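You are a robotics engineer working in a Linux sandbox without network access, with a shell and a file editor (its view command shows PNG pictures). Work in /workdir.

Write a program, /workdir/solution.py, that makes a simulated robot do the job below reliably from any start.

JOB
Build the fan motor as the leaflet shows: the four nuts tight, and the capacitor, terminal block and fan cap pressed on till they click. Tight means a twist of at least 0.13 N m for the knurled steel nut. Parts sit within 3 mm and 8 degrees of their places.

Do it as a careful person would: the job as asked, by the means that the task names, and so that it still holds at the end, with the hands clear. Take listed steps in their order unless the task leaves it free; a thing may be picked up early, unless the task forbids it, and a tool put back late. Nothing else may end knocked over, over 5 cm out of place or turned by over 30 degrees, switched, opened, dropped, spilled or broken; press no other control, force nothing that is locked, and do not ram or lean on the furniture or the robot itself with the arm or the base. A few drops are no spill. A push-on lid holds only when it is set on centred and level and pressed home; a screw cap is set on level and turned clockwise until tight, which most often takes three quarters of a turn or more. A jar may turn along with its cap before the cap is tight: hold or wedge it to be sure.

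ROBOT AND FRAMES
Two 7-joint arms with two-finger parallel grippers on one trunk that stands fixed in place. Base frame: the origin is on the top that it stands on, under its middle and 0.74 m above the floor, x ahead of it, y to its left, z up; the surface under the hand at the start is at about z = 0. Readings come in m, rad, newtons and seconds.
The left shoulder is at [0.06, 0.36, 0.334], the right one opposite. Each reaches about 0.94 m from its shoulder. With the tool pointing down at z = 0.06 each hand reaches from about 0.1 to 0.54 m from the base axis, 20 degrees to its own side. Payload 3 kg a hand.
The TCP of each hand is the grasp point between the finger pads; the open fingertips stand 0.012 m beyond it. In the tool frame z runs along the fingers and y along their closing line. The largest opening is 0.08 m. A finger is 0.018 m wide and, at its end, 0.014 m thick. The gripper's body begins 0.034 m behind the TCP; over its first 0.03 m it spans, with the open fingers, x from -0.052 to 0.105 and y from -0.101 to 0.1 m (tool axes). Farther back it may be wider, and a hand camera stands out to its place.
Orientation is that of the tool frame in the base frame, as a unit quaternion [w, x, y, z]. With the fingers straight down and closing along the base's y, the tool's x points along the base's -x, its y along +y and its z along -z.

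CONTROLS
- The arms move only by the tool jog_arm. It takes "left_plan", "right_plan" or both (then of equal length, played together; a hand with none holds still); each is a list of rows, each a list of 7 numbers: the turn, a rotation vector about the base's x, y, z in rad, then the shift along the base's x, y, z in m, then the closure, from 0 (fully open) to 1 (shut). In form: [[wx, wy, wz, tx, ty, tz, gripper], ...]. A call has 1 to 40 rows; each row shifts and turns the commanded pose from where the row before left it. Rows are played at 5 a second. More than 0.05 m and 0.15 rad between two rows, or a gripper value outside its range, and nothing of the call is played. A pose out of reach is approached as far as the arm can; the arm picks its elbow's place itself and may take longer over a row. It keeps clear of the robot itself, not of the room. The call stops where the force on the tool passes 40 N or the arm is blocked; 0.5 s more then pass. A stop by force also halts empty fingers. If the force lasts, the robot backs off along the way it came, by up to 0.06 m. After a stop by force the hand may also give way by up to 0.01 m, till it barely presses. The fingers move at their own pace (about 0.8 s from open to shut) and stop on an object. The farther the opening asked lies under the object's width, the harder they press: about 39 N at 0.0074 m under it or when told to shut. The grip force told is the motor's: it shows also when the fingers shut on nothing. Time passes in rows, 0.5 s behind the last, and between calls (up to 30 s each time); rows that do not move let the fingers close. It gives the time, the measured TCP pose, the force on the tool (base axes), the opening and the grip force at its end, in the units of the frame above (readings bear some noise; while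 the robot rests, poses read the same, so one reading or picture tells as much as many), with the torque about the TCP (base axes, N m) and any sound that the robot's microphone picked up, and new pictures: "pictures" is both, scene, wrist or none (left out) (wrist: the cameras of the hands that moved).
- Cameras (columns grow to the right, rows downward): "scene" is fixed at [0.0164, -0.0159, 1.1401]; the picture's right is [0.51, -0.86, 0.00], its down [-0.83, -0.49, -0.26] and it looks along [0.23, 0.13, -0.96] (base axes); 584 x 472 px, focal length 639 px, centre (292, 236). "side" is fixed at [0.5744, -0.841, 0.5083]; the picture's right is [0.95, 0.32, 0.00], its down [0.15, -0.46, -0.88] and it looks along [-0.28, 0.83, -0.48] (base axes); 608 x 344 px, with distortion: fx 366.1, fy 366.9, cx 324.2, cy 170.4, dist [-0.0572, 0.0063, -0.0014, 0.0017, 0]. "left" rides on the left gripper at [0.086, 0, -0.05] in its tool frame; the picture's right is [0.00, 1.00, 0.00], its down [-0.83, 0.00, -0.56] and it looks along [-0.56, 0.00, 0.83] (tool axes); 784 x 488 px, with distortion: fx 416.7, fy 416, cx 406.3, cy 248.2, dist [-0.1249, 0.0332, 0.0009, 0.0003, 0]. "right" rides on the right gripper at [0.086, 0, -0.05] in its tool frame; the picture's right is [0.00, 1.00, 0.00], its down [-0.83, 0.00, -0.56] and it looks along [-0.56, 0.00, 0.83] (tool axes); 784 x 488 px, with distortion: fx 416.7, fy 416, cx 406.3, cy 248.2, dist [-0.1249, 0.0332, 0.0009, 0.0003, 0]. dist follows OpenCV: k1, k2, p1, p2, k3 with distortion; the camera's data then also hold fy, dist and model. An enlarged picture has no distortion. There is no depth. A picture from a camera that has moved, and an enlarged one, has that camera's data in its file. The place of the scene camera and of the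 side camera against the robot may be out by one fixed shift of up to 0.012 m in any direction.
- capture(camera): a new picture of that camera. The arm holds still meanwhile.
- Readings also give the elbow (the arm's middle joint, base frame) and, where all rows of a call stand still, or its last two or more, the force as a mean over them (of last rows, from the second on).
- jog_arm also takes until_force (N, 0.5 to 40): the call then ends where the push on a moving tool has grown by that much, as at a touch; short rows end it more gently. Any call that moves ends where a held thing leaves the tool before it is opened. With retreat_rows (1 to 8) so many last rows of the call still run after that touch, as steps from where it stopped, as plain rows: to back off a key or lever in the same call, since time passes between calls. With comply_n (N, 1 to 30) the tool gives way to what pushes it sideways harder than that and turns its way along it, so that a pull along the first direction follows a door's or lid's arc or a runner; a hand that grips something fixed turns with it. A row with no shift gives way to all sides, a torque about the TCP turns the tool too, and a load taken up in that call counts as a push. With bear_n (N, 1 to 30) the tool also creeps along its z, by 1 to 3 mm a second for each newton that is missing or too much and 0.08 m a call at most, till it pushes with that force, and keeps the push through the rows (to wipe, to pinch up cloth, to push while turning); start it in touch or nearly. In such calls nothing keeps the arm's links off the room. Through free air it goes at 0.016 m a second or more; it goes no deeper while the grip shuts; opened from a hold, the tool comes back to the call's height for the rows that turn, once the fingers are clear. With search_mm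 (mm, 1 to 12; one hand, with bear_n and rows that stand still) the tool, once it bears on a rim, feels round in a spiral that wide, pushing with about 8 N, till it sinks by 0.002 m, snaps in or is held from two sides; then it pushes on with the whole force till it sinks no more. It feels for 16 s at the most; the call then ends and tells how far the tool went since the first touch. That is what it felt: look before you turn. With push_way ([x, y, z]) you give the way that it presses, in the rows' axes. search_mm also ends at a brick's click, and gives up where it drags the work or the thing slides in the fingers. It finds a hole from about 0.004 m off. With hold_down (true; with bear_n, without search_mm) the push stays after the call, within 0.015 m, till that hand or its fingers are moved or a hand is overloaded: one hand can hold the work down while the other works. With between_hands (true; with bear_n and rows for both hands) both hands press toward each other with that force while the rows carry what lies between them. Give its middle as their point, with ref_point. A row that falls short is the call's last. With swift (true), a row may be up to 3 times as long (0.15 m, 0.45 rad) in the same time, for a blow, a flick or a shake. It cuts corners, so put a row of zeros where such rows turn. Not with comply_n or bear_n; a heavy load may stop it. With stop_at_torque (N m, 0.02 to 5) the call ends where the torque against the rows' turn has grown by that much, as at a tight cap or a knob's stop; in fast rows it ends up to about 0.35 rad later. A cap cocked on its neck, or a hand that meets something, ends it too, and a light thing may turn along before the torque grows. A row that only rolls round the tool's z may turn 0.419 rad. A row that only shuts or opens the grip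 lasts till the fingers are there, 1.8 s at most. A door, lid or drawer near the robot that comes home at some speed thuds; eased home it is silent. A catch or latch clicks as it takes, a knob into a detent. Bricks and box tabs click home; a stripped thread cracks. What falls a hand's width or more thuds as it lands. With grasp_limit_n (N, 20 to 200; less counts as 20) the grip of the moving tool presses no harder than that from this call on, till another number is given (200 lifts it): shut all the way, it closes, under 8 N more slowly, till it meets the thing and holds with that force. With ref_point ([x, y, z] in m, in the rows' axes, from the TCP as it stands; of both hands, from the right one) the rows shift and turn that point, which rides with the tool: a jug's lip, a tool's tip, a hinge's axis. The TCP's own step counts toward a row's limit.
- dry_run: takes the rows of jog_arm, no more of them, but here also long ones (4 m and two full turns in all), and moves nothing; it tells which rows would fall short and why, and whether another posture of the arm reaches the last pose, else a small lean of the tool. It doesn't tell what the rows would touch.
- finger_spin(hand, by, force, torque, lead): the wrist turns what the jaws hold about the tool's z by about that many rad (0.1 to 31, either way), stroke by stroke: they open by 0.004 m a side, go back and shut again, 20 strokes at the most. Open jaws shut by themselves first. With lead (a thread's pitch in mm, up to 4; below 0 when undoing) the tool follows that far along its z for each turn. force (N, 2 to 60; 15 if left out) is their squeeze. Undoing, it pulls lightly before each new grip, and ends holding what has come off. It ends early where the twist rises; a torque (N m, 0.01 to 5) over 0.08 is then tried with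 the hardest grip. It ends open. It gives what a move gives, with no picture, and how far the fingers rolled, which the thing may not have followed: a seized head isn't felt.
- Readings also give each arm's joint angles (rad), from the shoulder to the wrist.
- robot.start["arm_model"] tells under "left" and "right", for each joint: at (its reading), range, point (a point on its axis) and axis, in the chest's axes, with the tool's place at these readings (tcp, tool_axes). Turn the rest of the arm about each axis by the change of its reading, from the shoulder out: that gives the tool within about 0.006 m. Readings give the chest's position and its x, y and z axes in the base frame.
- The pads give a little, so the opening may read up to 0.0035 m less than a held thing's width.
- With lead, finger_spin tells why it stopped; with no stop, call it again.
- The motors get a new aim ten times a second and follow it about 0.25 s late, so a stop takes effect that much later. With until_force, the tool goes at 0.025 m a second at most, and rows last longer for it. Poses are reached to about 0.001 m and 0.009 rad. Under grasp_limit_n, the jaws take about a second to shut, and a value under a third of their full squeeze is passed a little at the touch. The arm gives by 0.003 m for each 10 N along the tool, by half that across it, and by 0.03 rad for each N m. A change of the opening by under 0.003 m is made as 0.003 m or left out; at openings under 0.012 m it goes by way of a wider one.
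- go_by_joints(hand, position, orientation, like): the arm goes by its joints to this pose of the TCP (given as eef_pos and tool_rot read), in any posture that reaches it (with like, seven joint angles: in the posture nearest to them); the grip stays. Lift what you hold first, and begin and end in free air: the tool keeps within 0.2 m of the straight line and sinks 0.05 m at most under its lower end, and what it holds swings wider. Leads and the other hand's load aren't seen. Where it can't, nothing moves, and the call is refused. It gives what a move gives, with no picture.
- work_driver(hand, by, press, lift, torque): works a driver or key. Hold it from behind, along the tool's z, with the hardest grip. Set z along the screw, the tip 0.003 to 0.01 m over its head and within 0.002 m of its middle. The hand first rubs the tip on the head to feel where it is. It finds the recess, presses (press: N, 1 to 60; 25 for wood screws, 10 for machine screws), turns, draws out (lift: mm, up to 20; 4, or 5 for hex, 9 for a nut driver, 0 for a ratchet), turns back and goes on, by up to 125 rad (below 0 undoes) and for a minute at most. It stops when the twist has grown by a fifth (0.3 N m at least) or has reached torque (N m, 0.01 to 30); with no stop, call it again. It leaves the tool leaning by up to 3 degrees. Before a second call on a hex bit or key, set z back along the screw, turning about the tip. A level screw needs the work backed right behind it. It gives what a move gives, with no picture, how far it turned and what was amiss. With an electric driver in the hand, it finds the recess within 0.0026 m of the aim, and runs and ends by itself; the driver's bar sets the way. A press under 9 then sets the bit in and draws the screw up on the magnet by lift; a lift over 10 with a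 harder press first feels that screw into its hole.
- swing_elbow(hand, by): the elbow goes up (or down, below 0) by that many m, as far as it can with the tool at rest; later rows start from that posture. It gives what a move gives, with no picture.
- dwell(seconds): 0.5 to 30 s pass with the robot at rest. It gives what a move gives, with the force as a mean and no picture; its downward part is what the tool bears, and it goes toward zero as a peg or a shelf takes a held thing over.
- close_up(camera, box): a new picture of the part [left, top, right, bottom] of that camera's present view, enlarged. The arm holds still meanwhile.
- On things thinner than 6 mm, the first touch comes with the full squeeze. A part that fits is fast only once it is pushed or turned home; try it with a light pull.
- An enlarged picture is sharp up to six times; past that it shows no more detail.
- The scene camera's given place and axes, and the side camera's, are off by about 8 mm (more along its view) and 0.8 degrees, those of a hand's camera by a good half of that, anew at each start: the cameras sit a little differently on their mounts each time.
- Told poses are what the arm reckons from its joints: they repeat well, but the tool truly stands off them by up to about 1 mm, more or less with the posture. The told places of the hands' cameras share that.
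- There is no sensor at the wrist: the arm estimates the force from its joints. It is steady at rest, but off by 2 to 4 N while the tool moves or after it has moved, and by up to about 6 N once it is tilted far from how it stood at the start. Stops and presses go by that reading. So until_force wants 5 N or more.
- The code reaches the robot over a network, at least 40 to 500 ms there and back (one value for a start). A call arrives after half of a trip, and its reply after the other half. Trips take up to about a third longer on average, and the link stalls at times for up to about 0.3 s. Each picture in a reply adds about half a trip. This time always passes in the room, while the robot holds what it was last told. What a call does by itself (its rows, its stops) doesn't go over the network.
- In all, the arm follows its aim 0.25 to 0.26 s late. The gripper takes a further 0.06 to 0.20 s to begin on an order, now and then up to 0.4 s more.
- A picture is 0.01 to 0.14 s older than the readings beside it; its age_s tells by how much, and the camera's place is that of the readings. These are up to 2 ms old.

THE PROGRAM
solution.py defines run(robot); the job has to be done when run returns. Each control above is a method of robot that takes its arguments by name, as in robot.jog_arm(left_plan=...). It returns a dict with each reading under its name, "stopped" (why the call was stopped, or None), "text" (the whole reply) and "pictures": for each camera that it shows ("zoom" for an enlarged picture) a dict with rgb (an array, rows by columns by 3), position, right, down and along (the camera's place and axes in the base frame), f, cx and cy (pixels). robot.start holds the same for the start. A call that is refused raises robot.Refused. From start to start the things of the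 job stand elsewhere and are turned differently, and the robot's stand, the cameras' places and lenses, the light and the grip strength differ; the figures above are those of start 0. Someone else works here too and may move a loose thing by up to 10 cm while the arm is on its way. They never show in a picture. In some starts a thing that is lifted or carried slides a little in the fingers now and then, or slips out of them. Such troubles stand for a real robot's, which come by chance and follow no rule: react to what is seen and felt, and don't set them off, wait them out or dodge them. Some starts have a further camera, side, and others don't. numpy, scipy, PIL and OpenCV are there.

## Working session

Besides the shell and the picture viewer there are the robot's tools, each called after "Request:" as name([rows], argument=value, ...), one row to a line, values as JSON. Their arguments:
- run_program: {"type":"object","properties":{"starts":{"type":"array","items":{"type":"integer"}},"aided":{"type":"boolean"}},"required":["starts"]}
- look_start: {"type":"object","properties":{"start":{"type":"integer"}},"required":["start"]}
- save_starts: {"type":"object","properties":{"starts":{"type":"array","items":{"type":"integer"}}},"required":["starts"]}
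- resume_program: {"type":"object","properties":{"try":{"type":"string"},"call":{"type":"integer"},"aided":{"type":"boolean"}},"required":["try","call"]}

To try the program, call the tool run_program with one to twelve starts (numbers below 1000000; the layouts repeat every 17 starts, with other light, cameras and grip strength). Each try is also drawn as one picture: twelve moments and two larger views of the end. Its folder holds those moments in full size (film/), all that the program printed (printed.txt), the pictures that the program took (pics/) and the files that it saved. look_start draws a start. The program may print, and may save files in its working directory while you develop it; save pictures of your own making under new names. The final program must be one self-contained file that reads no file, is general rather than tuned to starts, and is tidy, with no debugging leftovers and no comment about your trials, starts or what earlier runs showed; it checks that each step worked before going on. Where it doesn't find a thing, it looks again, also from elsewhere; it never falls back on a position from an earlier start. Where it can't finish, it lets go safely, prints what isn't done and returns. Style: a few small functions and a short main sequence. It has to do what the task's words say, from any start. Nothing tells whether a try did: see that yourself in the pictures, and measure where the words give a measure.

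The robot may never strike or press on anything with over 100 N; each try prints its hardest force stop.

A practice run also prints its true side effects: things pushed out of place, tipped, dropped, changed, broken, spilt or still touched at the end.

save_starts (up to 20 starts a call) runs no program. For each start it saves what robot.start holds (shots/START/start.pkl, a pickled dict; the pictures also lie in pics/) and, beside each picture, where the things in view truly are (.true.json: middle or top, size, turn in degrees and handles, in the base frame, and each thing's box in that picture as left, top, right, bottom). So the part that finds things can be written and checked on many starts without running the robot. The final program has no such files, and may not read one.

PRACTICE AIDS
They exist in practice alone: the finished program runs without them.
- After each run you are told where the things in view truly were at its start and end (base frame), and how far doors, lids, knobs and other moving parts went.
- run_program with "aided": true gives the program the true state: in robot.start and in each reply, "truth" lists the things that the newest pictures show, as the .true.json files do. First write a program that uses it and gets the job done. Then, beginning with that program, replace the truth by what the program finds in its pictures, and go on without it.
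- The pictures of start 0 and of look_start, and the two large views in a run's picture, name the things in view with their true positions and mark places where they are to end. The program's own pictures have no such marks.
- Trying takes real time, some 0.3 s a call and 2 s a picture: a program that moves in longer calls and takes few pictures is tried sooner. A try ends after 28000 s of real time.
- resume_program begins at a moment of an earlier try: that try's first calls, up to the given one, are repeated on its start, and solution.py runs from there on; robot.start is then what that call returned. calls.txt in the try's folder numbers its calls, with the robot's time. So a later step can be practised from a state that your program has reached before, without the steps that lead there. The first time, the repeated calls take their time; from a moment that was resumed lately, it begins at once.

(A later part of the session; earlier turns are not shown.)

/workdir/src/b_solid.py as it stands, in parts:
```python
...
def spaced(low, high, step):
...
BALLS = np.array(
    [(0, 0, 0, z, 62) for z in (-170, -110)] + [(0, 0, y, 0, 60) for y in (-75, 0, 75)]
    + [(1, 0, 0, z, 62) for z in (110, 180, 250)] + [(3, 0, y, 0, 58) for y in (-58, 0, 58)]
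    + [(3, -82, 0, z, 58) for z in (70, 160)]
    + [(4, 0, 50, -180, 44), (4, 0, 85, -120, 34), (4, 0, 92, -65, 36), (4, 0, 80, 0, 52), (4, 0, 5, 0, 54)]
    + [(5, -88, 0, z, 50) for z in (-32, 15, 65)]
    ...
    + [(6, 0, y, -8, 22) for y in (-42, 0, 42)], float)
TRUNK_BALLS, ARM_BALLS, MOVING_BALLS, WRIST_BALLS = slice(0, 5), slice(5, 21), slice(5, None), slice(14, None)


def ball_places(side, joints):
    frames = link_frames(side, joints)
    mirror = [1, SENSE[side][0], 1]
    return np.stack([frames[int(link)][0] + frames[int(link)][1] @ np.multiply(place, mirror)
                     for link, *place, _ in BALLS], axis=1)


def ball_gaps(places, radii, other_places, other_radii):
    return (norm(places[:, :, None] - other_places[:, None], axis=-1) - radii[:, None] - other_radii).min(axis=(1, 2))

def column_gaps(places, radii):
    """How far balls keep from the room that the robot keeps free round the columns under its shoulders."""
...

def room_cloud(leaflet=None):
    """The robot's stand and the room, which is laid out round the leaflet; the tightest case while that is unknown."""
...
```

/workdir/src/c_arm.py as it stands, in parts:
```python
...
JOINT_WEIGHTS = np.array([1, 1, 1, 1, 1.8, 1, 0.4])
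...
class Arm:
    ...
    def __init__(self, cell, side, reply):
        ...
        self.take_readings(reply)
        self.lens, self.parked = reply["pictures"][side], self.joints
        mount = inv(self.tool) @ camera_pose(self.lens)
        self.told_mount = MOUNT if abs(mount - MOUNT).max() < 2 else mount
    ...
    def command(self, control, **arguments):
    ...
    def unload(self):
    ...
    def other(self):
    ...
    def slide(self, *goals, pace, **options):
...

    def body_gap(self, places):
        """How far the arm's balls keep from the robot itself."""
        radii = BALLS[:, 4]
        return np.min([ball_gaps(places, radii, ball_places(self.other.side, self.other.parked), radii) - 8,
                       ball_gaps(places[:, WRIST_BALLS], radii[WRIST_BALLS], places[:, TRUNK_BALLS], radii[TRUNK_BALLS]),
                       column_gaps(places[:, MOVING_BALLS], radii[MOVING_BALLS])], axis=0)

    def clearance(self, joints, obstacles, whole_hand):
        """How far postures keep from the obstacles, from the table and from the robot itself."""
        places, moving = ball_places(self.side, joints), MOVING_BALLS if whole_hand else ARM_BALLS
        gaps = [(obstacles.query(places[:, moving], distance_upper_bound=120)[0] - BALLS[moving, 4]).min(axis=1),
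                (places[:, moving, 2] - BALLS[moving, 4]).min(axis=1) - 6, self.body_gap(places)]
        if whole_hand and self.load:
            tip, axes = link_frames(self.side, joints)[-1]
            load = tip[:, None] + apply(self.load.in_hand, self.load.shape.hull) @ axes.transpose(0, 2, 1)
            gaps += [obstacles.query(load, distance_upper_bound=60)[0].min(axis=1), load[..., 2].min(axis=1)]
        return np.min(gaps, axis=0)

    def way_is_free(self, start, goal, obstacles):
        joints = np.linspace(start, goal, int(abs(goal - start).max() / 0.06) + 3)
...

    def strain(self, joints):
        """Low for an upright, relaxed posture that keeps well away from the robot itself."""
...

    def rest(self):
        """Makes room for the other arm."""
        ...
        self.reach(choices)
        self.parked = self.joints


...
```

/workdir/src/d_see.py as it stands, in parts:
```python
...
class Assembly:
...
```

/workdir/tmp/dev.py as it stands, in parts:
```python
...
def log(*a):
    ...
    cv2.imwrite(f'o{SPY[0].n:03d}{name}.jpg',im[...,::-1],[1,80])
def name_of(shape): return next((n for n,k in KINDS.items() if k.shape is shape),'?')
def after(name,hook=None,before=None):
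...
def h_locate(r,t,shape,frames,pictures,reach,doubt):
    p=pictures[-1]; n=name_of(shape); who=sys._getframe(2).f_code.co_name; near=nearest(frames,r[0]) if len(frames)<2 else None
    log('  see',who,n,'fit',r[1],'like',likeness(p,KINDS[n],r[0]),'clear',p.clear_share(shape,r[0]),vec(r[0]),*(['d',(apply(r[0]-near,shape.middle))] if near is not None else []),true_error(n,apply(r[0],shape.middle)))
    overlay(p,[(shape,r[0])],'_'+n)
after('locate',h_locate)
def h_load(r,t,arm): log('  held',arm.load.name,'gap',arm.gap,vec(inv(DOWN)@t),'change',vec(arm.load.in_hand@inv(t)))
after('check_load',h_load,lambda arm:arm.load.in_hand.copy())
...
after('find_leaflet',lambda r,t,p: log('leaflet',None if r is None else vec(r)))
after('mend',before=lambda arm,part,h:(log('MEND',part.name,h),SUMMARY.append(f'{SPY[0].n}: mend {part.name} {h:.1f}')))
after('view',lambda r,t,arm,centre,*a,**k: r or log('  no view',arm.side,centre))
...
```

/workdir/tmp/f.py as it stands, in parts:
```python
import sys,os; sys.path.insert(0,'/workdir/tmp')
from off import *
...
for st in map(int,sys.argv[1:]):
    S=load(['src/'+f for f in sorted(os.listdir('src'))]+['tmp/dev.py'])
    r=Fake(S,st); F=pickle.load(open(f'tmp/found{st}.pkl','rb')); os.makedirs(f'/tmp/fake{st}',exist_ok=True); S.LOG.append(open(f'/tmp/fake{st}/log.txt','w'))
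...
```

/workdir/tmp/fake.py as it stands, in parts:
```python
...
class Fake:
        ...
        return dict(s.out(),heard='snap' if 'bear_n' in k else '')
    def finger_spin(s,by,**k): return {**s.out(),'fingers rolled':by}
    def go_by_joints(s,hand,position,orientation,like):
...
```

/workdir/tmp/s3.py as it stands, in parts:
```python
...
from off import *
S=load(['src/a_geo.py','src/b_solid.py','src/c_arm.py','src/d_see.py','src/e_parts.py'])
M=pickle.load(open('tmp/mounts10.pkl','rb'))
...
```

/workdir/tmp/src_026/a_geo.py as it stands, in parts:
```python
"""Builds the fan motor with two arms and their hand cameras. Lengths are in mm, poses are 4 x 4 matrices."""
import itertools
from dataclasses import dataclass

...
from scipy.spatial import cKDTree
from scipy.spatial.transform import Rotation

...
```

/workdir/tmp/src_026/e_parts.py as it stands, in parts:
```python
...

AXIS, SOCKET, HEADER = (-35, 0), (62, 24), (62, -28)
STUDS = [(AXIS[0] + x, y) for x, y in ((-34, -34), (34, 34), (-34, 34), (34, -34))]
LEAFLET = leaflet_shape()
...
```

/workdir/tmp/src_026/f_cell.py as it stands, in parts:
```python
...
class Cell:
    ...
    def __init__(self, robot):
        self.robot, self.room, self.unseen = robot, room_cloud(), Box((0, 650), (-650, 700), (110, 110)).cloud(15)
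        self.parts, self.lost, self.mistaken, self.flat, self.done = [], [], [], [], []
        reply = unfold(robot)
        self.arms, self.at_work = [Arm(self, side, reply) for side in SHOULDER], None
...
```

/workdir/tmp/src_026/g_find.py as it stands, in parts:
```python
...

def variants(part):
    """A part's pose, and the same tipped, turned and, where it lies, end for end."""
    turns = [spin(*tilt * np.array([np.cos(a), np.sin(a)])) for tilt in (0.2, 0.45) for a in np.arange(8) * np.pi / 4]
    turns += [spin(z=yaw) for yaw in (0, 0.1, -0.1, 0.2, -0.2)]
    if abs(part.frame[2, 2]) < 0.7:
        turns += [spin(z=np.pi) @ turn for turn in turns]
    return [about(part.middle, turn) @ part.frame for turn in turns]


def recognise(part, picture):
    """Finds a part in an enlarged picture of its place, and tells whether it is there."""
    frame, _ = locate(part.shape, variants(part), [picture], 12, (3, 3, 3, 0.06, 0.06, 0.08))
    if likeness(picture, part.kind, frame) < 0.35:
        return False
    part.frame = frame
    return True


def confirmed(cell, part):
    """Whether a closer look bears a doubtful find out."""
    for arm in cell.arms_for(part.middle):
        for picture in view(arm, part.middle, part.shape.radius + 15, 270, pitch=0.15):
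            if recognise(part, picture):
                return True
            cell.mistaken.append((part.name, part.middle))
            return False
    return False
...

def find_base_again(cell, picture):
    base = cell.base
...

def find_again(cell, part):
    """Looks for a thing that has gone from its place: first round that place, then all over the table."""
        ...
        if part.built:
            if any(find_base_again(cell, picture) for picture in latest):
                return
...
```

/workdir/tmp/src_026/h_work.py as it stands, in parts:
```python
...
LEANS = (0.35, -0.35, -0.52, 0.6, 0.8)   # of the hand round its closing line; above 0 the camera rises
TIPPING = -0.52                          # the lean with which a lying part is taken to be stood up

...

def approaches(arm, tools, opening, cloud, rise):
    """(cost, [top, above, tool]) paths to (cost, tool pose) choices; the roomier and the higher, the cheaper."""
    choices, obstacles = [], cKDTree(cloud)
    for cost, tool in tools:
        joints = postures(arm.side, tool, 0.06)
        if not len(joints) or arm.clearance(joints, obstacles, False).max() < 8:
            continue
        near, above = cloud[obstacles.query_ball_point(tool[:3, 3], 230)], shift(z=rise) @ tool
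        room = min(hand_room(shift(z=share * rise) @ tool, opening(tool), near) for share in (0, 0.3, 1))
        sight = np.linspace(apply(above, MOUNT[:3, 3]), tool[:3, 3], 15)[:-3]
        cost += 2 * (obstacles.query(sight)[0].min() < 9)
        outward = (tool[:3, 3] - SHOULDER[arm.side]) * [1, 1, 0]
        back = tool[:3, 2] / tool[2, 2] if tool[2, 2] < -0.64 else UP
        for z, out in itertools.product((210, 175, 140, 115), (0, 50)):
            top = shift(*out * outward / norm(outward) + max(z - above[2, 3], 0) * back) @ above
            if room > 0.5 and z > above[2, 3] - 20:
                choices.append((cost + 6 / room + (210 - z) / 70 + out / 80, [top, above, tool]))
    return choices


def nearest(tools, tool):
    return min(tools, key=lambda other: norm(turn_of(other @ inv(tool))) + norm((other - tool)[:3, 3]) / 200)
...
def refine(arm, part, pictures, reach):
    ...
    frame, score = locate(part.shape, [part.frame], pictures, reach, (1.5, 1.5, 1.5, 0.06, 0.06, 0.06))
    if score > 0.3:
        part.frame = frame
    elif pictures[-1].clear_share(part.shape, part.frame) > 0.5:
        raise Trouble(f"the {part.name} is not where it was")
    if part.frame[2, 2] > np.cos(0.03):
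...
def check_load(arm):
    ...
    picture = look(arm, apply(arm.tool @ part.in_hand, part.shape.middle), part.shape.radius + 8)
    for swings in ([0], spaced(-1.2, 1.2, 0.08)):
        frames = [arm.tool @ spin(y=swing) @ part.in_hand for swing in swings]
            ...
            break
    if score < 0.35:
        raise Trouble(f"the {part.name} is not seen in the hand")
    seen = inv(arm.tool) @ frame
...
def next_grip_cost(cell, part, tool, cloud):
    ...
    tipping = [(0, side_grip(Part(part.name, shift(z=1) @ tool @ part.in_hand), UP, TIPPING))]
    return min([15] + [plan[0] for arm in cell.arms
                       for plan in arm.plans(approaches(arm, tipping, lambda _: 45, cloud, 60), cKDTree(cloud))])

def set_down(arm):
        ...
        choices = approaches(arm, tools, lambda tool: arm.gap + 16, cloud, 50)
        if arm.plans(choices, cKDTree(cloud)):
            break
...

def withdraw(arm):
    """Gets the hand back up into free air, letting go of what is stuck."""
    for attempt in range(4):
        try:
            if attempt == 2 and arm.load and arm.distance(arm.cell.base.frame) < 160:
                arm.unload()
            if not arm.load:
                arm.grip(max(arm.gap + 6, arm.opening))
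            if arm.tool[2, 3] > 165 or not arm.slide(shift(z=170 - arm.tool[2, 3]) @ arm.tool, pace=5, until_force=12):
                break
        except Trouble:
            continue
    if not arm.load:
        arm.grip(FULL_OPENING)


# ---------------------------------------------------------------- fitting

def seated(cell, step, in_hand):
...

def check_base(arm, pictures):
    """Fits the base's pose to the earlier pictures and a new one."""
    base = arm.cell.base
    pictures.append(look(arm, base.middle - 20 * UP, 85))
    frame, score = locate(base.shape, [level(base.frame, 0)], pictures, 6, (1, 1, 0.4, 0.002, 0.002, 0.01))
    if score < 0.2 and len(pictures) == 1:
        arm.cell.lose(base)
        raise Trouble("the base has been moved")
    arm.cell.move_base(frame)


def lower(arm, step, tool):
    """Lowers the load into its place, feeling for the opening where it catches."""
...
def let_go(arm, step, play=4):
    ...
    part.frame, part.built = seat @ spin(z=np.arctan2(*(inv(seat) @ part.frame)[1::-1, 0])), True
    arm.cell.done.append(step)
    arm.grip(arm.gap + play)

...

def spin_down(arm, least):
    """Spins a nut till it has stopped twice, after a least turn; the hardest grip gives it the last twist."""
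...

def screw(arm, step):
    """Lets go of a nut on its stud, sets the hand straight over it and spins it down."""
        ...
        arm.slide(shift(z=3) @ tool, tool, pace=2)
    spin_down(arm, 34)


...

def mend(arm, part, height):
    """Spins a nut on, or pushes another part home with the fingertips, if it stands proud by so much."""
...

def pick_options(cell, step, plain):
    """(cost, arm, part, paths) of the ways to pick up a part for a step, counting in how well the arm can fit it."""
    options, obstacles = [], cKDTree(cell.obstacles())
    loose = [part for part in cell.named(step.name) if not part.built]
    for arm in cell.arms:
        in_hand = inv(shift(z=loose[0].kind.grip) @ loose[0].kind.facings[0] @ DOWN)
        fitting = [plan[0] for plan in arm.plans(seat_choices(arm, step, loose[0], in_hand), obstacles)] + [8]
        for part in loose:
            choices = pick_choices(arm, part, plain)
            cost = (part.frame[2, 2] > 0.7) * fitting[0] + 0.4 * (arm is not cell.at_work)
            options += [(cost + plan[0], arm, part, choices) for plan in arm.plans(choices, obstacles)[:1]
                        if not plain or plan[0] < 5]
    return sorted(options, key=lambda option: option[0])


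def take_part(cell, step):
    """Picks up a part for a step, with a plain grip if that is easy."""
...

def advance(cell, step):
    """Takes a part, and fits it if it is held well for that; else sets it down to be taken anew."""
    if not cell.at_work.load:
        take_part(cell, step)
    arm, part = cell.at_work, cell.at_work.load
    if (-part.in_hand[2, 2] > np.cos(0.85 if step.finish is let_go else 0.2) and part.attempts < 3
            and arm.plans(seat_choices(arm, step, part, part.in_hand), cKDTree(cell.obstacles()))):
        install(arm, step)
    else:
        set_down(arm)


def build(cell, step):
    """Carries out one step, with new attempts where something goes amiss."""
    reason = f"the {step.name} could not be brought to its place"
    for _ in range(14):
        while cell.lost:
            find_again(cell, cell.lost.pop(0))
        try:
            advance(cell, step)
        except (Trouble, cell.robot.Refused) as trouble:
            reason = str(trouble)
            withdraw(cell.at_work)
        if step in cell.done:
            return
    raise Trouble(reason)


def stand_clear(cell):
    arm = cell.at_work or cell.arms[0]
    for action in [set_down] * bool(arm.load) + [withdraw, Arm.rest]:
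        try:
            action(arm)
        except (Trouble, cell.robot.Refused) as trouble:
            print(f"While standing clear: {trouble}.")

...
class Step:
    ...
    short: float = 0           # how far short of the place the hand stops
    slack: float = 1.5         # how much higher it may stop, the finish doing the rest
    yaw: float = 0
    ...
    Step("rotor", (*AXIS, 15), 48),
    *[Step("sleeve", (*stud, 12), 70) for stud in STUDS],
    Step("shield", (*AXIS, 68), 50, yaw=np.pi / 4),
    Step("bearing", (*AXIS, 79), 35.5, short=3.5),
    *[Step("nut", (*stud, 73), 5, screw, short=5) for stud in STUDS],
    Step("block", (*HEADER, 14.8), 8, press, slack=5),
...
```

```bash
cd /workdir && python3 - <<'E'
import sys; sys.path.insert(0,'/workdir/tmp')
from ed import *
s=open('src/d_see.py').read(); open('src/d_see.py','w').write(s.rstrip('\n')+'\n\n')
f='src/g_find.py'
swap(f,'def variants(','def confirmed(','''def variants(part):
    """(handicap, poses) of a part as it is known, tipped, and turned over."""
    turned = [spin(z=yaw) for yaw in (0, 0.1, -0.1, 0.2, -0.2)]
    tipped = [spin(*tilt * np.array([np.cos(a), np.sin(a)])) for tilt in (0.2, 0.45) for a in np.arange(8) * np.pi / 4]
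    found = [(handicap, [about(part.middle, turn) @ part.frame for turn in changes])
             for handicap, changes in ((0, turned), (0.03, tipped))]
    if abs(part.frame[2, 2]) < 0.7 or len(part.kind.tips) > 2:
        over = about(part.shape.middle, spin(x=np.pi))
        found += [(handicap + 0.08, [frame @ over for frame in frames]) for handicap, frames in found]
    return found


def recognise(part, picture):
    """Finds a part in an enlarged picture of its place, and tells whether it is there."""
    trials = []
    for handicap, frames in variants(part):
        frame, score = locate(part.shape, frames, [picture], 12, (3, 3, 3, 0.06, 0.06, 0.08))
        trials.append((score + likeness(picture, part.kind, frame) - handicap, frame))
    _, frame = max(trials, key=lambda trial: trial[0])
    if likeness(picture, part.kind, frame) < 0.35:
        return False
    part.frame = frame
    return True


''')
swap(f,'def find_base_again(','def find_again(','''def locate_base(cell, pictures, reach, swivel):
    """Finds the base with all that is built onto it, up to a reach and a swivel away; tells whether it was seen."""
    base = cell.base
    shape = Assembly(base, [part for part in cell.parts if part.built])
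    frames = [about(base.middle, spin(z=yaw)) @ level(base.frame, 0) for yaw in [0, *spaced(-swivel, swivel, 0.02)]]
    frame, score = locate(shape, frames, pictures, reach, (reach / 30 + 0.8,) * 2 + (0.4, 0.002, 0.002, 0.015))
    if score > 0.3:
        cell.move_base(frame)
    return score > 0.3


''')
sub(f,'''if any(find_base_again(cell, picture) for picture in latest):''','''if any(locate_base(cell, [picture], 120, 0.8) for picture in latest):''')

f='src/f_cell.py'
sub(f,'''        self.parts, self.lost, self.mistaken, self.flat, self.done = [], [], [], [], []
''','''        self.parts, self.lost, self.mistaken, self.flat, self.placed, self.done = [], [], [], [], {}, []
''')

f='src/h_work.py'
swap(f,'LEANS =','TIPPING =','''LEANS = (0.2, -0.2, 0.35, -0.35, 0.5, -0.52, 0.65, -0.65, 0.8, -0.8)   # of the hand; above 0 the camera rises
''')
sub(f,'''TIPPING = -0.52                          # the lean''','''TIPPING = -0.52   # the lean''')
swap(f,'def approaches(','def nearest(','''def approaches(arm, tools, opening, cloud, rise):
    """(cost, [top, above, tool]) paths to (cost, tool pose) choices; the roomier and the higher, the cheaper."""
    choices, obstacles = [], cKDTree(cloud)
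    for cost, tool in tools:
        if not len(arm.postures_at(tool, obstacles, 0.06)[0]):
            continue
        near, above = cloud[obstacles.query_ball_point(tool[:3, 3], 230)], shift(z=rise) @ tool
        room = min(hand_room(shift(z=share * rise) @ tool, opening(tool), near) for share in (0, 0.3, 1))
        sight = np.linspace(apply(above, MOUNT[:3, 3]), tool[:3, 3], 15)[:-3]
        cost += 2 * (obstacles.query(sight)[0].min() < 9)
        outward = (tool[:3, 3] - SHOULDER[arm.side]) * [1, 1, 0]
        back = tool[:3, 2] / tool[2, 2] if tool[2, 2] < -0.64 else UP
        for z, out in itertools.product((210, 175, 140, 115), (0, 50)):
            top = shift(*out * outward / norm(outward) + max(z - above[2, 3], 0) * back) @ above
            if room > 0.5 and z > above[2, 3] - 20:
                choices.append((cost + 6 / room + (210 - z) / 70 + out / 80, [top, above, tool]))
    return choices


''')
sub(f,'''    if score > 0.3:
        part.frame = frame
    elif pictures[-1].clear_share(part.shape, part.frame) > 0.5:
''','''    if score > 0.3:
        part.frame = frame
    elif pictures[-1].clear_share(part.shape, frame) > 0.5 and likeness(pictures[-1], part.kind, frame) < 0.3:
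''')
sub(f,'''    for swings in ([0], spaced(-1.2, 1.2, 0.08)):''','''    for swings in ([0], [0, *spaced(-1.2, 1.2, 0.08)]):''')
sub(f,'''    if score < 0.35:
        raise Trouble(f"the {part.name} is not seen in the hand")''','''    if score < 0.35 and likeness(picture, part.kind, frame) < 0.45:
        raise Trouble(f"the {part.name} is not seen in the hand")''')
swap(f,'def withdraw(','# ---------------------------------------------------------------- fitting','''def withdraw(arm):
    """Gets the hand back into free air the way it came, letting go of what is stuck."""
    top, above = (arm.path * 2)[:2] if arm.path else (arm.tool, arm.tool)
    for attempt in range(4):
        try:
            if attempt == 2 and arm.load and arm.distance(arm.cell.base.frame) < 160:
                arm.unload()
            if not arm.load:
                arm.grip(max(arm.gap + 6, arm.opening))
            rise = above[2, 3] - arm.tool[2, 3]
            if rise < 2 or not arm.slide(shift(z=rise) @ arm.tool, pace=5, until_force=12):
                arm.opening = arm.opening if arm.load else FULL_OPENING
                return arm.move(top, 15)
        except Trouble:
            continue


''')
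swap(f,'def check_base(','def lower(','''def check_base(arm, pictures):
    """Fits the base's pose to the earlier pictures and a new one."""
    cell, first = arm.cell, not pictures
    pictures.append(look(arm, cell.base.middle - 20 * UP, 85))
    if not locate_base(cell, pictures, *((45, 0.36) if first else (6, 0))) and first:
        cell.lose(cell.base)
        raise Trouble("the base has been moved")


''')
sub(f,'''    arm.cell.done.append(step)
    arm.grip(arm.gap + play)''','''    arm.cell.placed[step] = part
    arm.grip(arm.gap + play)''')
swap(f,'def spin_down(','def screw(','''def stroke(arm, back, forth):
    """Rolls the open hand back round a nut, grips the nut and turns it clockwise, following it down."""
    def rolls(angle, closure):
        count = int(abs(angle) / 0.415) + 1
        return [[*map(float, arm.tool[:3, 2] * angle / count), 0, 0, 0, closure]] * count

    start, ajar = arm.tool, 1 - arm.opening / FULL_OPENING
    rows = [[0, 0, 0, 0, 0, -forth * PITCH / 2000 / np.pi, ajar]] + rolls(-back, ajar) + rolls(0, ajar) + rolls(0, 1)
    stopped = arm.command("jog_arm", **{f"{arm.side}_plan": rows + rolls(forth, 1) + rolls(0, ajar)})["stopped"]
    if stopped or arm.distance(start) > 5:
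        raise Trouble(stopped or "the hand has left the nut")


def run_down(arm, angle):
    """Turns a nut by long, quick strokes, if the arm has room for them."""
    middle = SENSE[arm.side][6] * (arm.joints[6] - LIMITS[:, 6].mean())
    sweep = [arm.tool @ spin(z=roll - middle) for roll in (middle, 0, -2.2, 0, 2.2)]
    if len(arm.trace(arm.joints[None], sweep, cKDTree(arm.cell.obstacles()))[0]):
        for back in [middle + 2.2] + [4.4] * (int(angle / 4.4) - 1):
            stroke(arm, back, 4.4)
        arm.move(arm.tool @ spin(z=-2.2))


def tighten(arm):
    """Spins a nut on till the twist rises, and gives it a last turn with the hardest grip."""
    for _ in range(6):
        stopped = arm.command("finger_spin", hand=arm.side, by=10, force=35, torque=0.17, lead=PITCH)["stopped"]
        if stopped and "twist" in stopped:
            return stroke(arm, 0.8, 0.8)
        if stopped:
            raise Trouble(stopped)
    raise Trouble("the nut does not get tight")


''')
sub(f,'''    spin_down(arm, 34)
''','''    run_down(arm, 36)
    tighten(arm)
''')
swap(f,'def mend(','def pick_options(','''def inspect(arm, step):
    """Leaves a part that has been put in place, and makes sure that it sits; one that has clicked does."""
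    part = arm.cell.placed[step]
    arm.move(shift(z=max(part.shape.height - part.kind.grip, 0) + 45) @ arm.tool, 10)
    if step.finish is not press and proud(arm, part) > 3:
        raise Trouble(f"the {part.name} stands proud")
    arm.cell.done.append(step)
    arm.opening = FULL_OPENING
    arm.move(shift(z=max(arm.path[0][2, 3] - arm.tool[2, 3], 10)) @ arm.tool)


def mend(arm, step):
    """Goes back to a part that has been put in place: spins a nut on, pushes any other home with the fingertips."""
    cell, part = arm.cell, arm.cell.placed[step]
    rim = norm(part.shape.cloud[part.shape.cloud[:, 2] == part.shape.height, :2], axis=1).min()
    height, opening = (part.kind.grip, 26) if step.finish is screw else (part.shape.height + 12, 2 * rim + 1)
    tools = [(0, part.frame @ shift(z=height) @ facing @ DOWN) for facing in yaws(24)]
    _, above, planned = arm.reach(approaches(arm, tools, lambda _: opening, cell.obstacles(part), 60))
    arm.opening = opening
    arm.move(above)
    check_base(arm, [])
    tool = shift(*(part.frame - planned)[:2, 3]) @ planned
    arm.move(shift(z=30) @ tool)
    arm.slide(tool, pace=3, until_force=8)
    if step.finish is screw:
        tighten(arm)


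def install(arm, step):
    cell, part, pictures = arm.cell, arm.load, []
    part.attempts += 1
    _, _, planned = arm.reach(seat_choices(arm, step, part, part.in_hand))
    for last in (False, True):
        check_load(arm)
        check_base(arm, pictures)
        tool = aim(arm, seated(cell, step, part.in_hand), planned, arm.gap, part)
        if not last:
            arm.move(shift(z=step.entry + 8) @ tool)
    arm.heard = ""
    lower(arm, step, tool)
    step.finish(arm, step)


''')
swap(f,'def advance(','def stand_clear(','''def advance(cell, step):
    """Takes a part, and fits it if it is held well for that; else sets it down to be taken anew."""
    if step in cell.placed:
        mend(cell.at_work, step)
        return inspect(cell.at_work, step)
    if not cell.at_work.load:
        take_part(cell, step)
    arm, part = cell.at_work, cell.at_work.load
    if (-part.in_hand[2, 2] < np.cos(0.85 if step.finish is let_go else 0.22) or part.attempts > 2
            or not arm.plans(seat_choices(arm, step, part, part.in_hand), cKDTree(cell.obstacles()))):
        return set_down(arm)
    install(arm, step)
    inspect(arm, step)


def build(cell, step):
    """Carries out one step; where something goes amiss, the next attempt is made from another posture."""
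    reason = f"the {step.name} could not be brought to its place"
    for arm in cell.arms:
        arm.shunned = []
    for _ in range(20):
        while cell.lost:
            find_again(cell, cell.lost.pop(0))
        try:
            advance(cell, step)
        except (Trouble, cell.robot.Refused) as trouble:
            reason = str(trouble)
            cell.at_work.shunned.append(cell.at_work.aimed)
            withdraw(cell.at_work)
        if step in cell.done:
            return
    raise Trouble(reason)


''')
sub(f,'''    slack: float = 1.5         # how much higher it may stop, the finish doing the rest''','''    slack: float = 3           # how much higher it may stop, the finish or the part's weight doing the rest''')
sub(f,'''Step("sleeve", (*stud, 12), 70)''','''Step("sleeve", (*stud, 12), 70, slack=10)''')
sub(f,'''screw, short=5)''','''screw, short=5, slack=1.5)''')
sub('src/e_parts.py','''AXIS, SOCKET, HEADER = (-35, 0), (62, 24), (62, -28)
''','''AXIS, SOCKET, HEADER, PITCH = (-35, 0), (62, 24), (62, -28), 0.8
''')
f='tmp/dev.py'
sub(f,'''def name_of(shape): return next((n for n,k in KINDS.items() if k.shape is shape),'?')''','''def name_of(shape): return next((n for n,k in KINDS.items() if k.shape is shape),'base')''')
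sub(f,'''who=sys._getframe(2).f_code.co_name; near=nearest(frames,r[0]) if len(frames)<2 else None''','''who=sys._getframe(3 if n=='base' else 2).f_code.co_name; near=frames[0]
    if who=='recognise': LAST[:]=[p]; SCORES.append(round(r[1]+likeness(p,KINDS[n],r[0]),2)); return''')
sub(f,'''    log('  see',who,n,'fit',r[1],'like',likeness(p,KINDS[n],r[0]),'clear',p.clear_share(shape,r[0]),vec''','''    log('  see',who,n,'fit',r[1],'like',likeness(p,KINDS[n],r[0]),'clear',p.clear_share(KINDS[n].shape,r[0]),vec''')
sub(f,'''after('locate',h_locate)
''','''LAST=[]; SCORES=[]
after('locate',h_locate)
def h_rec(r,t,part,p):
    log('  see recognise',part.name,'fit 0 like',likeness(p,part.kind,part.frame),'clear',p.clear_share(part.shape,part.frame),vec(part.frame),true_error(part.name,part.middle),SCORES); SCORES.clear(); overlay(p,[(part.shape,part.frame)],'_'+part.name)
after('recognise',h_rec)
after('stroke',lambda r,t,arm,b,f: log('     stroke',b,arm.tool[:3,3],force(arm),'gap',arm.gap,arm.joints))
''')
sub(f,'''after('mend',before=lambda arm,part,h:(log('MEND',part.name,h),SUMMARY.append(f'{SPY[0].n}: mend {part.name} {h:.1f}')))''','''after('mend',before=lambda arm,step:(log('MEND',step.name),SUMMARY.append(f'{SPY[0].n}: mend {step.name}')))''')
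sub('tmp/fake.py','''return {**s.out(),'fingers rolled':by}''','''return {**s.out(),'fingers rolled':by,'stopped':'twist'}''')
E
ls tmp/found*; cat tmp/g.py | head -30; (OMP_NUM_THREADS=1 timeout 550 python3 tmp/f.py 10 0 > /tmp/a.txt 2>&1 & OMP_NUM_THREADS=1 timeout 550 python3 tmp/f.py 7 5 > /tmp/b.txt 2>&1; wait); cut -c1-600 /tmp/a.txt /tmp/b.txt
```

```text
tmp/found0.pkl
tmp/found1.pkl
tmp/found10.pkl
tmp/found11.pkl
tmp/found12.pkl
tmp/found13.pkl
tmp/found15.pkl
tmp/found2.pkl
tmp/found3.pkl
tmp/found4.pkl
tmp/found5.pkl
tmp/found6.pkl
tmp/found7.pkl
tmp/found8.pkl
tmp/found9.pkl
import sys,os; sys.path.insert(0,'/workdir/tmp')
from off import *
from fake import Fake
from collections import Counter
S=load(['src/'+f for f in sorted(os.listdir('src'))])
def make(st):
    r=Fake(S,st); F=pickle.load(open(f'tmp/found{st}.pkl','rb')); cell=S.Cell(r); cell.room=F['room']
    cell.parts=[S.Part(n,f) for n,f in F['parts']]; cell.flat=np.array(F['flat']); cell.unseen=np.zeros((0,3))
    for p in cell.parts:
        if p.frame[2,2]>.99: p.stand(S.UP)
    for a in cell.arms: cell.at_work=None; a.rest()
    return r,cell
def why(arm,path,tree):
    first=S.postures(arm.side,path[0],0.02); first=first[S.limit_margin(first)>0.09]
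    if not len(first): return 'noIK'
    first=first[np.argsort(arm.strain(first))[:48:2]]; c=arm.clearance(first,tree,True)
    if not (c>10).any(): return 'topclear'
    j=first[c>10]
    for tool in [path[0]]+[t for a,b in zip(path,path[1:]) for t in S.between(a,b,40,.3)]:
        j,ok=S.follow(arm.side,j,tool); lim=S.limit_margin(j)>.03; cl=arm.clearance(j,tree,False)>8
        if not (ok&lim).any(): return 'follow'
        if not (ok&lim&cl).any(): return 'lowclear'
        j=j[ok&lim&cl]
    return 'ok'
if __name__=='__main__':
  for st in map(int,sys.argv[1:]):
    r,cell=make(st); tree=S.cKDTree(cell.obstacles())
    for p in cell.parts:
        if p.name in('base','stand'): continue
        ch={a.side:S.pick_choices(a,p,False) for a in cell.arms}
10 Stopped: the stator is out of reach. Not fitted: stator, rotor, sleeve, sleeve, sleeve, sleeve, shield, bearing, nut, nut, nut, nut, block, capacitor, fan, cap.
calls 96 cpu 222 | 52: the stator is out of reach; 54: the stator is out of reach; 56: the stator is out of reach; 58: the stator is out of reach; 60: the stator is out of reach; 62: the stator is out of reach; 64: the stator is out of reach; 66: the stator is out of reach; 68: the stator is out of reach; 70: the stator is out of reach; 72: the stator is out of reach; 74: the stator is out of reach; 76: the stator is out of reach; 78: the stator is out of reach; 80: the stator is out of reach; 82: the stator is out of reach; 84: the stator is out of reach; 86: the stator is out of reach; 88: t
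   hops 28 226s
```

```bash
cd /workdir && tail -n 3 /tmp/fake0/log.txt /tmp/fake7/log.txt | cut -c1-200; grep STEP /tmp/fake0/log.txt /tmp/fake7/log.txt | cut -d: -f2 | tr '\n' ' '; cat > tmp/g6.py <<'E'
from g import *
import time
from pa import gaps
def why(arm,path,tree):
    j,s=arm.postures_at(path[-1],tree,.02); j=j[:48:2]; b=path[::-1]
    for k,(tool,seg) in enumerate([(b[0],0)]+[(t,i+1) for i,(a,c) in enumerate(zip(b,b[1:])) for t in S.between(a,c,40,.3)]):
        j,ok=S.follow(arm.side,j,tool); lim=S.limit_margin(j)>.03; cl=arm.clearance(j,tree,False)>6
        if not ok.any(): return f'noreach{seg}'
        if not (ok&lim).any(): return f'limit{seg}:q{(np.minimum(j-S.LIMITS[0],S.LIMITS[1]-j)).argmin(1)[0]+1}'
        if not (ok&lim&cl).any(): return f'clear{seg}'
        j=j[ok&lim&cl]
    if not (S.limit_margin(j)>.09).any(): return 'toplimit'
    if not ((S.limit_margin(j)>.09)&(arm.clearance(j,tree,True)>10)).any(): return 'topclear'
    return 'ok'
st,name=int(sys.argv[1]),sys.argv[2]
r,cell=make(st); tree=S.cKDTree(cell.obstacles())
for p in cell.named(name):
  for a in cell.arms:
    t=time.time(); ch=S.pick_choices(a,p,False); t1=time.time()-t; t=time.time(); pl=a.plans(ch,tree); print(p.middle,p.frame[2,2],a.side,len(ch),'%.1f %.1f'%(t1,time.time()-t),[round(x[0],1) for x in pl[:4]],Counter(why(a,c[1],tree) for c in ch[:300]))
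    for c,path,j in pl[:2]: print('    ',path[0][:3,3],path[2][:3,2],j)
E
OMP_NUM_THREADS=1 python3 tmp/g6.py 10 stator
```

```text
==> /tmp/fake0/log.txt <==
[221 0s cpu512 w293]   lowered [ 0.  0. -1.] [0. 0. 0.] [ 1.03  0.4  -0.02  2.21  0.01  0.53  0.64] ''
[222 0s cpu512 w293]   let go 26.0 [0. 0. 0.] ''
[224 0s cpu512 w293] STEP 9 nut

==> /tmp/fake7/log.txt <==
[548 0s cpu531 w537] TROUBLE the cap is out of reach in <lambda> build advance take_part
[550 0s cpu537 w543] TROUBLE the cap is out of reach in <lambda> build advance take_part
[552 0s cpu542 w549] TROUBLE the cap is out of reach in <lambda> build advance take_part
[27 0s cpu228 w6] STEP 0 bearing [54 0s cpu252 w30] STEP 1 stator [73 0s cpu255 w34] STEP 2 rotor [94 0s cpu287 w65] STEP 3 sleeve [116 0s cpu344 w123] STEP 4 sleeve [139 0s cpu382 w161] STEP 5 sleeve [159 0s cpu441 w221] STEP 6 sleeve [182 0s cpu491 w272] STEP 7 shield [201 0s cpu493 w275] STEP 8 bearing [224 0s cpu512 w293] STEP 9 nut [27 0s cpu7 w7] STEP 0 bearing [46 0s cpu17 w17] STEP 1 stator [65 0s cpu22 w22] STEP 2 rotor [89 0s cpu35 w35] STEP 3 sleeve [108 0s cpu79 w79] STEP 4 sleeve [127 0s cpu118 w119] STEP 5 sleeve [146 0s cpu151 w153] STEP 6 sleeve [169 0s cpu178 w180] STEP 7 shield [189 0s cpu180 w182] STEP 8 bearing [211 0s cpu198 w201] STEP 9 nut [241 0s cpu236 w239] STEP 10 nut [284 0s cpu275 w279] STEP 11 nut [336 0s cpu363 w367] STEP 12 nut [384 0s cpu392 w396] STEP 13 block [450 0s cpu441 w446] STEP 14 capacitor [517 0s cpu500 w506] STEP 15 fan [548 0s cpu527 w533] STEP 16 cap [217.02 398.66  22.86] 0.9999999999999999 left 112 0.6 3.6 [] Counter({'limit1:q5': 48, 'limit1:q6': 32, 'limit2:q5': 17, 'limit1:q4': 8, 'limit2:q6': 5, 'toplimit': 2})
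[217.02 398.66  22.86] 0.9999999999999999 right 40 0.4 1.2 [np.float64(13.1), np.float64(15.5), np.float64(15.8), np.float64(16.0)] Counter({'clear1': 16, 'clear2': 14, 'ok': 8, 'noreach2': 2})
     [218.72 398.31 115.  ] [-0.49  0.1  -0.87] [ 0.96  1.14  0.55  0.99  0.02  1.15 -1.72]
     [244.02 374.72 175.  ] [-0.37  0.33 -0.87] [ 0.47  1.15  1.1   1.45 -0.62  0.83 -0.93]
```

```bash
cd /workdir && cat > /tmp/q.py <<'E'
import sys; sys.path.insert(0,'/workdir/tmp')
from g import *
import cProfile,pstats
r,cell=make(0); cell.at_work=cell.arms[0]; print(len(cell.obstacles()),len(cell.room))
pr=cProfile.Profile(); pr.enable()
for plain in (True,False):
    o=S.pick_options(cell,S.STEPS[3],plain); print([(round(x[0],1),x[1].side,x[2].middle.round()) for x in o])
pr.disable(); pstats.Stats(pr).sort_stats('cumtime').print_stats(16)
E
OMP_NUM_THREADS=1 python3 /tmp/q.py | cut -c1-400 | grep -v "^$"
```

```text
38496 26341
[(np.float64(3.0), 'right', array([259., 235.,  33.])), (np.float64(4.3), 'right', array([257., 295.,  33.])), (np.float64(6.9), 'left', array([259., 235.,  33.]))]
[(np.float64(3.0), 'right', array([259., 235.,  33.])), (np.float64(4.3), 'right', array([257., 295.,  33.])), (np.float64(6.7), 'left', array([259., 235.,  33.])), (np.float64(6.9), 'right', array([254., 355.,  33.])), (np.float64(7.1), 'left', array([257., 295.,  33.])), (np.float64(7.1), 'left', array([254., 355.,  33.])), (np.float64(7.7), 'left', array([252., 415.,  32.])), (np.float64(8.0), 
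         63900848 function calls (63893282 primitive calls) in 157.195 seconds
   Ordered by: cumulative time
   List reduced from 239 to 16 due to restriction <16>
   ncalls  tottime  percall  cumtime  percall filename:lineno(function)
        2    0.016    0.008  157.193   78.597 S:1562(pick_options)
       20    0.078    0.004  144.091    7.205 S:432(plans)
     2918    0.473    0.000   88.382    0.030 S:414(trace)
    16779   29.181    0.002   70.076    0.004 S:346(clearance)
     4358    0.219    0.000   62.429    0.014 S:424(postures_at)
    32210    0.507    0.000   57.390    0.002 S:339(body_gap)
    11644    4.965    0.000   43.627    0.004 S:124(follow)
    64420   18.328    0.000   43.431    0.001 S:231(ball_gaps)
    15431    0.490    0.000   33.345    0.002 S:408(strain)
   731713   23.736    0.000   23.736    0.000 {method 'reduce' of 'numpy.ufunc' objects}
    64420   10.618    0.000   21.976    0.000 S:224(ball_places)
   126427    6.880    0.000   19.107    0.000 S:84(link_frames)
       20    0.881    0.044   13.007    0.650 S:1195(approaches)
       16    0.001    0.000   11.639    0.727 S:1261(pick_choices)
```

```bash
cd /workdir && python3 - <<'E'
import sys; sys.path.insert(0,'/workdir/tmp')
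from ed import *
sub('src/a_geo.py','''import itertools
''','''import heapq
import itertools
''')
sub('src/a_geo.py','''from scipy.spatial.transform''','''from scipy.spatial.distance import cdist
from scipy.spatial.transform''')
swap('src/b_solid.py','def ball_gaps(','def column_gaps','''def own_gaps(places):
    """How far an arm's wrist and hand keep from its own trunk."""
    spans = norm(places[:, WRIST_BALLS, None] - places[:, None, TRUNK_BALLS], axis=-1)
    return (spans - RADII[WRIST_BALLS, None] - RADII[TRUNK_BALLS]).min(axis=(1, 2))


def arm_gaps(places, other_places):
    """How far an arm keeps from the other one."""
    spans = cdist(places.reshape(-1, 3), other_places).reshape(len(places), len(BALLS), len(BALLS))
    return (spans - (RADII[:, None] + RADII)).min(axis=(1, 2))


''')
swap('src/b_solid.py','def column_gaps','def room_cloud','''def column_gaps(places):
    """How far an arm keeps from the room that the robot keeps free round the columns under its shoulders."""
    x, y, z = np.moveaxis(places[:, MOVING_BALLS], -1, 0)
    beside = np.hypot(x - x.clip(-5, 52), abs(y) - 360) - 92
    return (np.hypot(beside.clip(0), (z - 140).clip(0)) - RADII[MOVING_BALLS]).min(axis=1)


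''')
sub('src/b_solid.py','''TRUNK_BALLS, ARM_BALLS,''','''RADII = BALLS[:, 4]
TRUNK_BALLS, ARM_BALLS,''')
swap('src/b_solid.py','def ball_places','def own_gaps','''def ball_places(side, joints):
    origins, axes = (np.stack(each, axis=1)[:, BALLS[:, 0].astype(int)] for each in zip(*link_frames(side, joints)))
    return origins + np.einsum("nbij,bj->nbi", axes, BALLS[:, 1:4] * [1, SENSE[side][0], 1])


''')
f='src/c_arm.py'
sub(f,'''reply["pictures"][side], self.joints
''','''reply["pictures"][side], ball_places(side, self.joints)[0]
''')
sub(f,'''        self.parked = self.joints
''','''        self.parked = ball_places(self.side, self.joints)[0]
''')
swap(f,'    def body_gap(','    def way_is_free','''    def body_gap(self, places):
        """How far the arm's balls keep from the robot itself."""
        return np.min([arm_gaps(places, self.other.parked) - 8, own_gaps(places), column_gaps(places)], axis=0)

    def clearance(self, joints, obstacles, whole_hand):
        """How far postures keep from the obstacles, from the table and from the robot itself."""
        places, moving = ball_places(self.side, joints), MOVING_BALLS if whole_hand else ARM_BALLS
        gaps = [(obstacles.query(places[:, moving], distance_upper_bound=90)[0] - RADII[moving]).min(axis=1),
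                (places[:, moving, 2] - RADII[moving]).min(axis=1) - 6, self.body_gap(places)]
        if whole_hand and self.load:
            tip, axes = link_frames(self.side, joints)[-1]
            load = tip[:, None] + apply(self.load.in_hand, self.load.shape.hull) @ axes.transpose(0, 2, 1)
            gaps += [obstacles.query(load, distance_upper_bound=30)[0].min(axis=1), load[..., 2].min(axis=1)]
        return np.min(gaps, axis=0)

''')
swap(f,'    def strain(','    def rest(','''    def strain(self, joints, obstacles):
        """Low for an upright, relaxed posture that keeps well away from the robot itself; endless for a barred one."""
        places, margin = ball_places(self.side, joints), limit_margin(joints)
        strain = (0.5 * abs(joints[:, 2]) + 0.5 * abs(joints[:, 4]) + (660 - places[:, ELBOW_BALL, 2]) / 500
                  + 4 * np.maximum(0.3 - margin, 0) + np.maximum(30 - self.body_gap(places), 0) ** 2 / 60)
        return np.where((margin > 0.03) & (self.clearance(joints, obstacles, False) > 6), strain, np.inf)

    def postures_at(self, tool, obstacles):
        """A choice of postures that reach a tool pose, most of them easy ones, and their strain."""
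        joints = postures(self.side, tool)
        strain = self.strain(joints, obstacles) if len(joints) else np.zeros(0)
        ranks = strain.argsort()[:np.isfinite(strain).sum()]
        chosen = np.r_[ranks[:20:2], ranks[20::len(ranks) // 20 + 1]]
        return joints[chosen], strain[chosen]

    def trace(self, joints, strain, path, obstacles):
        """Of some postures those that can be jogged along a path, as they are at its end, and their greatest strain."""
        for tool in [tool for a, b in zip(path, path[1:]) for tool in between(a, b, 40, 0.3)]:
            if len(joints):
                joints, reached = follow(self.side, joints, tool)
                strain = np.maximum(strain, self.strain(joints, obstacles))
                joints, strain = (each[reached & np.isfinite(strain)] for each in (joints, strain))
        return joints, strain

    def effort(self, joints, obstacles):
        """The cost of going to postures; those round which something has gone amiss are shunned."""
        amiss = sum(2 * np.exp(-3 * norm((joints - other) * JOINT_WEIGHTS, axis=1) ** 2) for other in self.shunned)
        free = (limit_margin(joints) > 0.09) & (self.clearance(joints, obstacles, True) > 10)
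        return np.where(free, 0.1 * norm(joints - self.joints, axis=1) + amiss, np.inf)

    def plans(self, choices, obstacles, limit=40):
        """From (cost, path) choices, yields the (cost, path, first posture) that the arm can carry out, best first.

        The paths are traced from their ends, where the arm has the least room, and a leg at a time.
        """
        traced, queue = {}, sorted((cost, k, len(path), None) for k, (cost, path) in enumerate(choices))
        while queue and queue[0][0] < limit:
            bound, k, legs, posture = heapq.heappop(queue)
            cost, path = choices[k]
            if not legs:
                yield bound, path, posture
                continue
            tool, later = path[legs - 1], path[legs:legs + 1]
            if id(tool) not in traced:
                traced[id(tool)] = (self.trace(*traced[id(later[0])], later + [tool], obstacles) if later
                                    else self.postures_at(tool, obstacles))
            joints, strain = traced[id(tool)]
            if len(joints):
                costs = cost + strain + (self.effort(joints, obstacles) if legs == 1 else 0)
                heapq.heappush(queue, (costs.min(), k, legs - 1, joints[costs.argmin()]))

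    def least_cost(self, choices, obstacles, limit=40):
        return next(self.plans(choices, obstacles, limit), [np.inf])[0]

    def reach(self, choices):
        """Goes to the first pose of the best path that can be had, and returns that path."""
        obstacles = cKDTree(self.cell.obstacles())
        for _ in range(4):
            for _, path, self.aimed in itertools.islice(self.plans(choices, obstacles), 1):
                route = self.route(self.aimed, obstacles)
                if route:
                    self.path = None
                    for start, goal in zip([self.joints, *route], route):
                        self.travel(start, goal)
                    self.path = path
                    return path
                self.shunned.append(self.aimed)
        raise OutOfReach(f"out of the {self.side} arm's reach")

''')
sub('src/b_solid.py','''RADII = BALLS[:, 4]
''','''RADII, ELBOW_BALL = BALLS[:, 4], 9
''')
f='src/h_work.py'
sub(f,'''        if not len(arm.postures_at(tool, obstacles, 0.06)[0]):''','''        if not len(postures(arm.side, tool, 0.06)):''')
sub(f,'''    return min([15] + [plan[0] for arm in cell.arms
                       for plan in arm.plans(approaches(arm, tipping, lambda _: 45, cloud, 60), cKDTree(cloud))])''','''    return min(15, *[arm.least_cost(approaches(arm, tipping, lambda _: 45, cloud, 60), cKDTree(cloud))
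                     for arm in cell.arms])''')
sub(f,'''        if arm.plans(choices, cKDTree(cloud)):''','''        if arm.least_cost(choices, cKDTree(cloud)) < np.inf:''')
sub(f,'''    if len(arm.trace(arm.joints[None], sweep, cKDTree(arm.cell.obstacles()))[0]):''','''    if len(arm.trace(arm.joints[None], 0, sweep, cKDTree(arm.cell.obstacles()))[0]):''')
swap(f,'def pick_options','def take_part','''def pick_options(cell, step, plain):
    """(cost, arm, part, paths) of the ways to pick up a part for a step, counting in how well the arm can fit it."""
    options, obstacles = [], cKDTree(cell.obstacles())
    loose = [part for part in cell.named(step.name) if not part.built]
    for arm in cell.arms:
        in_hand = inv(shift(z=loose[0].kind.grip) @ loose[0].kind.facings[0] @ DOWN)
        fitting = min(arm.least_cost(seat_choices(arm, step, loose[0], in_hand), obstacles), 8)
        for part in loose:
            choices = pick_choices(arm, part, plain)
            cost = arm.least_cost(choices, obstacles, 5 if plain else 40) + (part.frame[2, 2] > 0.7) * fitting
            options.append((cost + 0.4 * (arm is not cell.at_work), arm, part, choices))
    return sorted((option for option in options if option[0] < np.inf), key=lambda option: option[0])


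''')
sub(f,'''            or not arm.plans(seat_choices(arm, step, part, part.in_hand), cKDTree(cell.obstacles()))):''','''            or arm.least_cost(seat_choices(arm, step, part, part.in_hand), cKDTree(cell.obstacles())) == np.inf):''')
E
cat > tmp/g6.py <<'E'
from g import *
import time
st,name=int(sys.argv[1]),sys.argv[2]
r,cell=make(st); tree=S.cKDTree(cell.obstacles())
for p in cell.named(name):
  for a in cell.arms:
    t=time.time(); ch=S.pick_choices(a,p,False); t1=time.time()-t; t=time.time(); pl=list(S.itertools.islice(a.plans(ch,tree),3)); print(p.middle,p.frame[2,2],a.side,len(ch),'%.1f %.1f'%(t1,time.time()-t))
    for c,path,j in pl: t=time.time(); rt=a.route(j,tree); print('    %.1f'%c,path[0][:3,3],path[2][:3,2],j,'route',rt and len(rt),'%.1f'%(time.time()-t))
E
export OMP_NUM_THREADS=1; python3 /tmp/q.py | cut -c1-200 | grep -v "^$"; python3 tmp/g6.py 10 stator; python3 tmp/g6.py 7 cap
```

```text
38496 26341
[(np.float64(3.0), 'right', array([259., 235.,  33.])), (np.float64(4.3), 'right', array([257., 295.,  33.])), (np.float64(6.9), 'left', array([259., 235.,  33.]))]
[(np.float64(3.0), 'right', array([259., 235.,  33.])), (np.float64(4.3), 'right', array([257., 295.,  33.])), (np.float64(6.7), 'left', array([259., 235.,  33.])), (np.float64(7.0), 'right', array([2
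         11602149 function calls (11584848 primitive calls) in 18.916 seconds
   Ordered by: cumulative time
   List reduced from 246 to 16 due to restriction <16>
   ncalls  tottime  percall  cumtime  percall filename:lineno(function)
        2    0.014    0.007   18.915    9.457 S:1585(pick_options)
       20    0.003    0.000   12.500    0.625 S:465(least_cost)
  5930/20    0.003    0.000   12.497    0.625 {built-in method builtins.next}
       35    0.056    0.002   12.497    0.357 S:444(plans)
      967    0.028    0.000    8.466    0.009 S:429(trace)
       20    1.110    0.056    6.327    0.316 S:1218(approaches)
       16    0.000    0.000    5.929    0.371 S:1284(pick_choices)
     1896    0.604    0.000    5.833    0.003 S:126(follow)
     2807    0.098    0.000    5.507    0.002 S:414(strain)
12667/1309    0.025    0.000    4.211    0.003 {built-in method builtins.min}
     5176    0.026    0.000    4.208    0.001 S:1225(<genexpr>)
     3103    2.207    0.001    3.978    0.001 S:352(clearance)
     3882    0.284    0.000    3.959    0.001 S:1209(hand_room)
      911    0.018    0.000    3.678    0.004 S:421(postures_at)
    54348    0.032    0.000    2.660    0.000 S:1215(<genexpr>)
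   318511    2.636    0.000    2.636    0.000 {method 'reduce' of 'numpy.ufunc' objects}
[217.02 398.66  22.86] 0.9999999999999999 left 192 0.7 0.3
[217.02 398.66  22.86] 0.9999999999999999 right 160 0.6 0.2
    13.1 [218.72 398.31 115.  ] [-0.49  0.1  -0.87] [ 1.02  1.12  0.44  0.99  0.13  1.15 -1.77] route 2 0.2
    15.5 [244.02 374.72 175.  ] [-0.37  0.33 -0.87] [ 0.47  1.15  1.1   1.45 -0.62  0.83 -0.93] route 2 0.1
    15.8 [221.69 397.71 115.  ] [-0.59  0.12 -0.8 ] [ 1.14  1.13  0.15  0.92  0.53  1.26 -1.93] route 6 0.2
[ 174.89 -375.7     9.07] 1.0 left 32 0.8 0.0
[ 174.89 -375.7     9.07] 1.0 right 40 0.9 0.0
```

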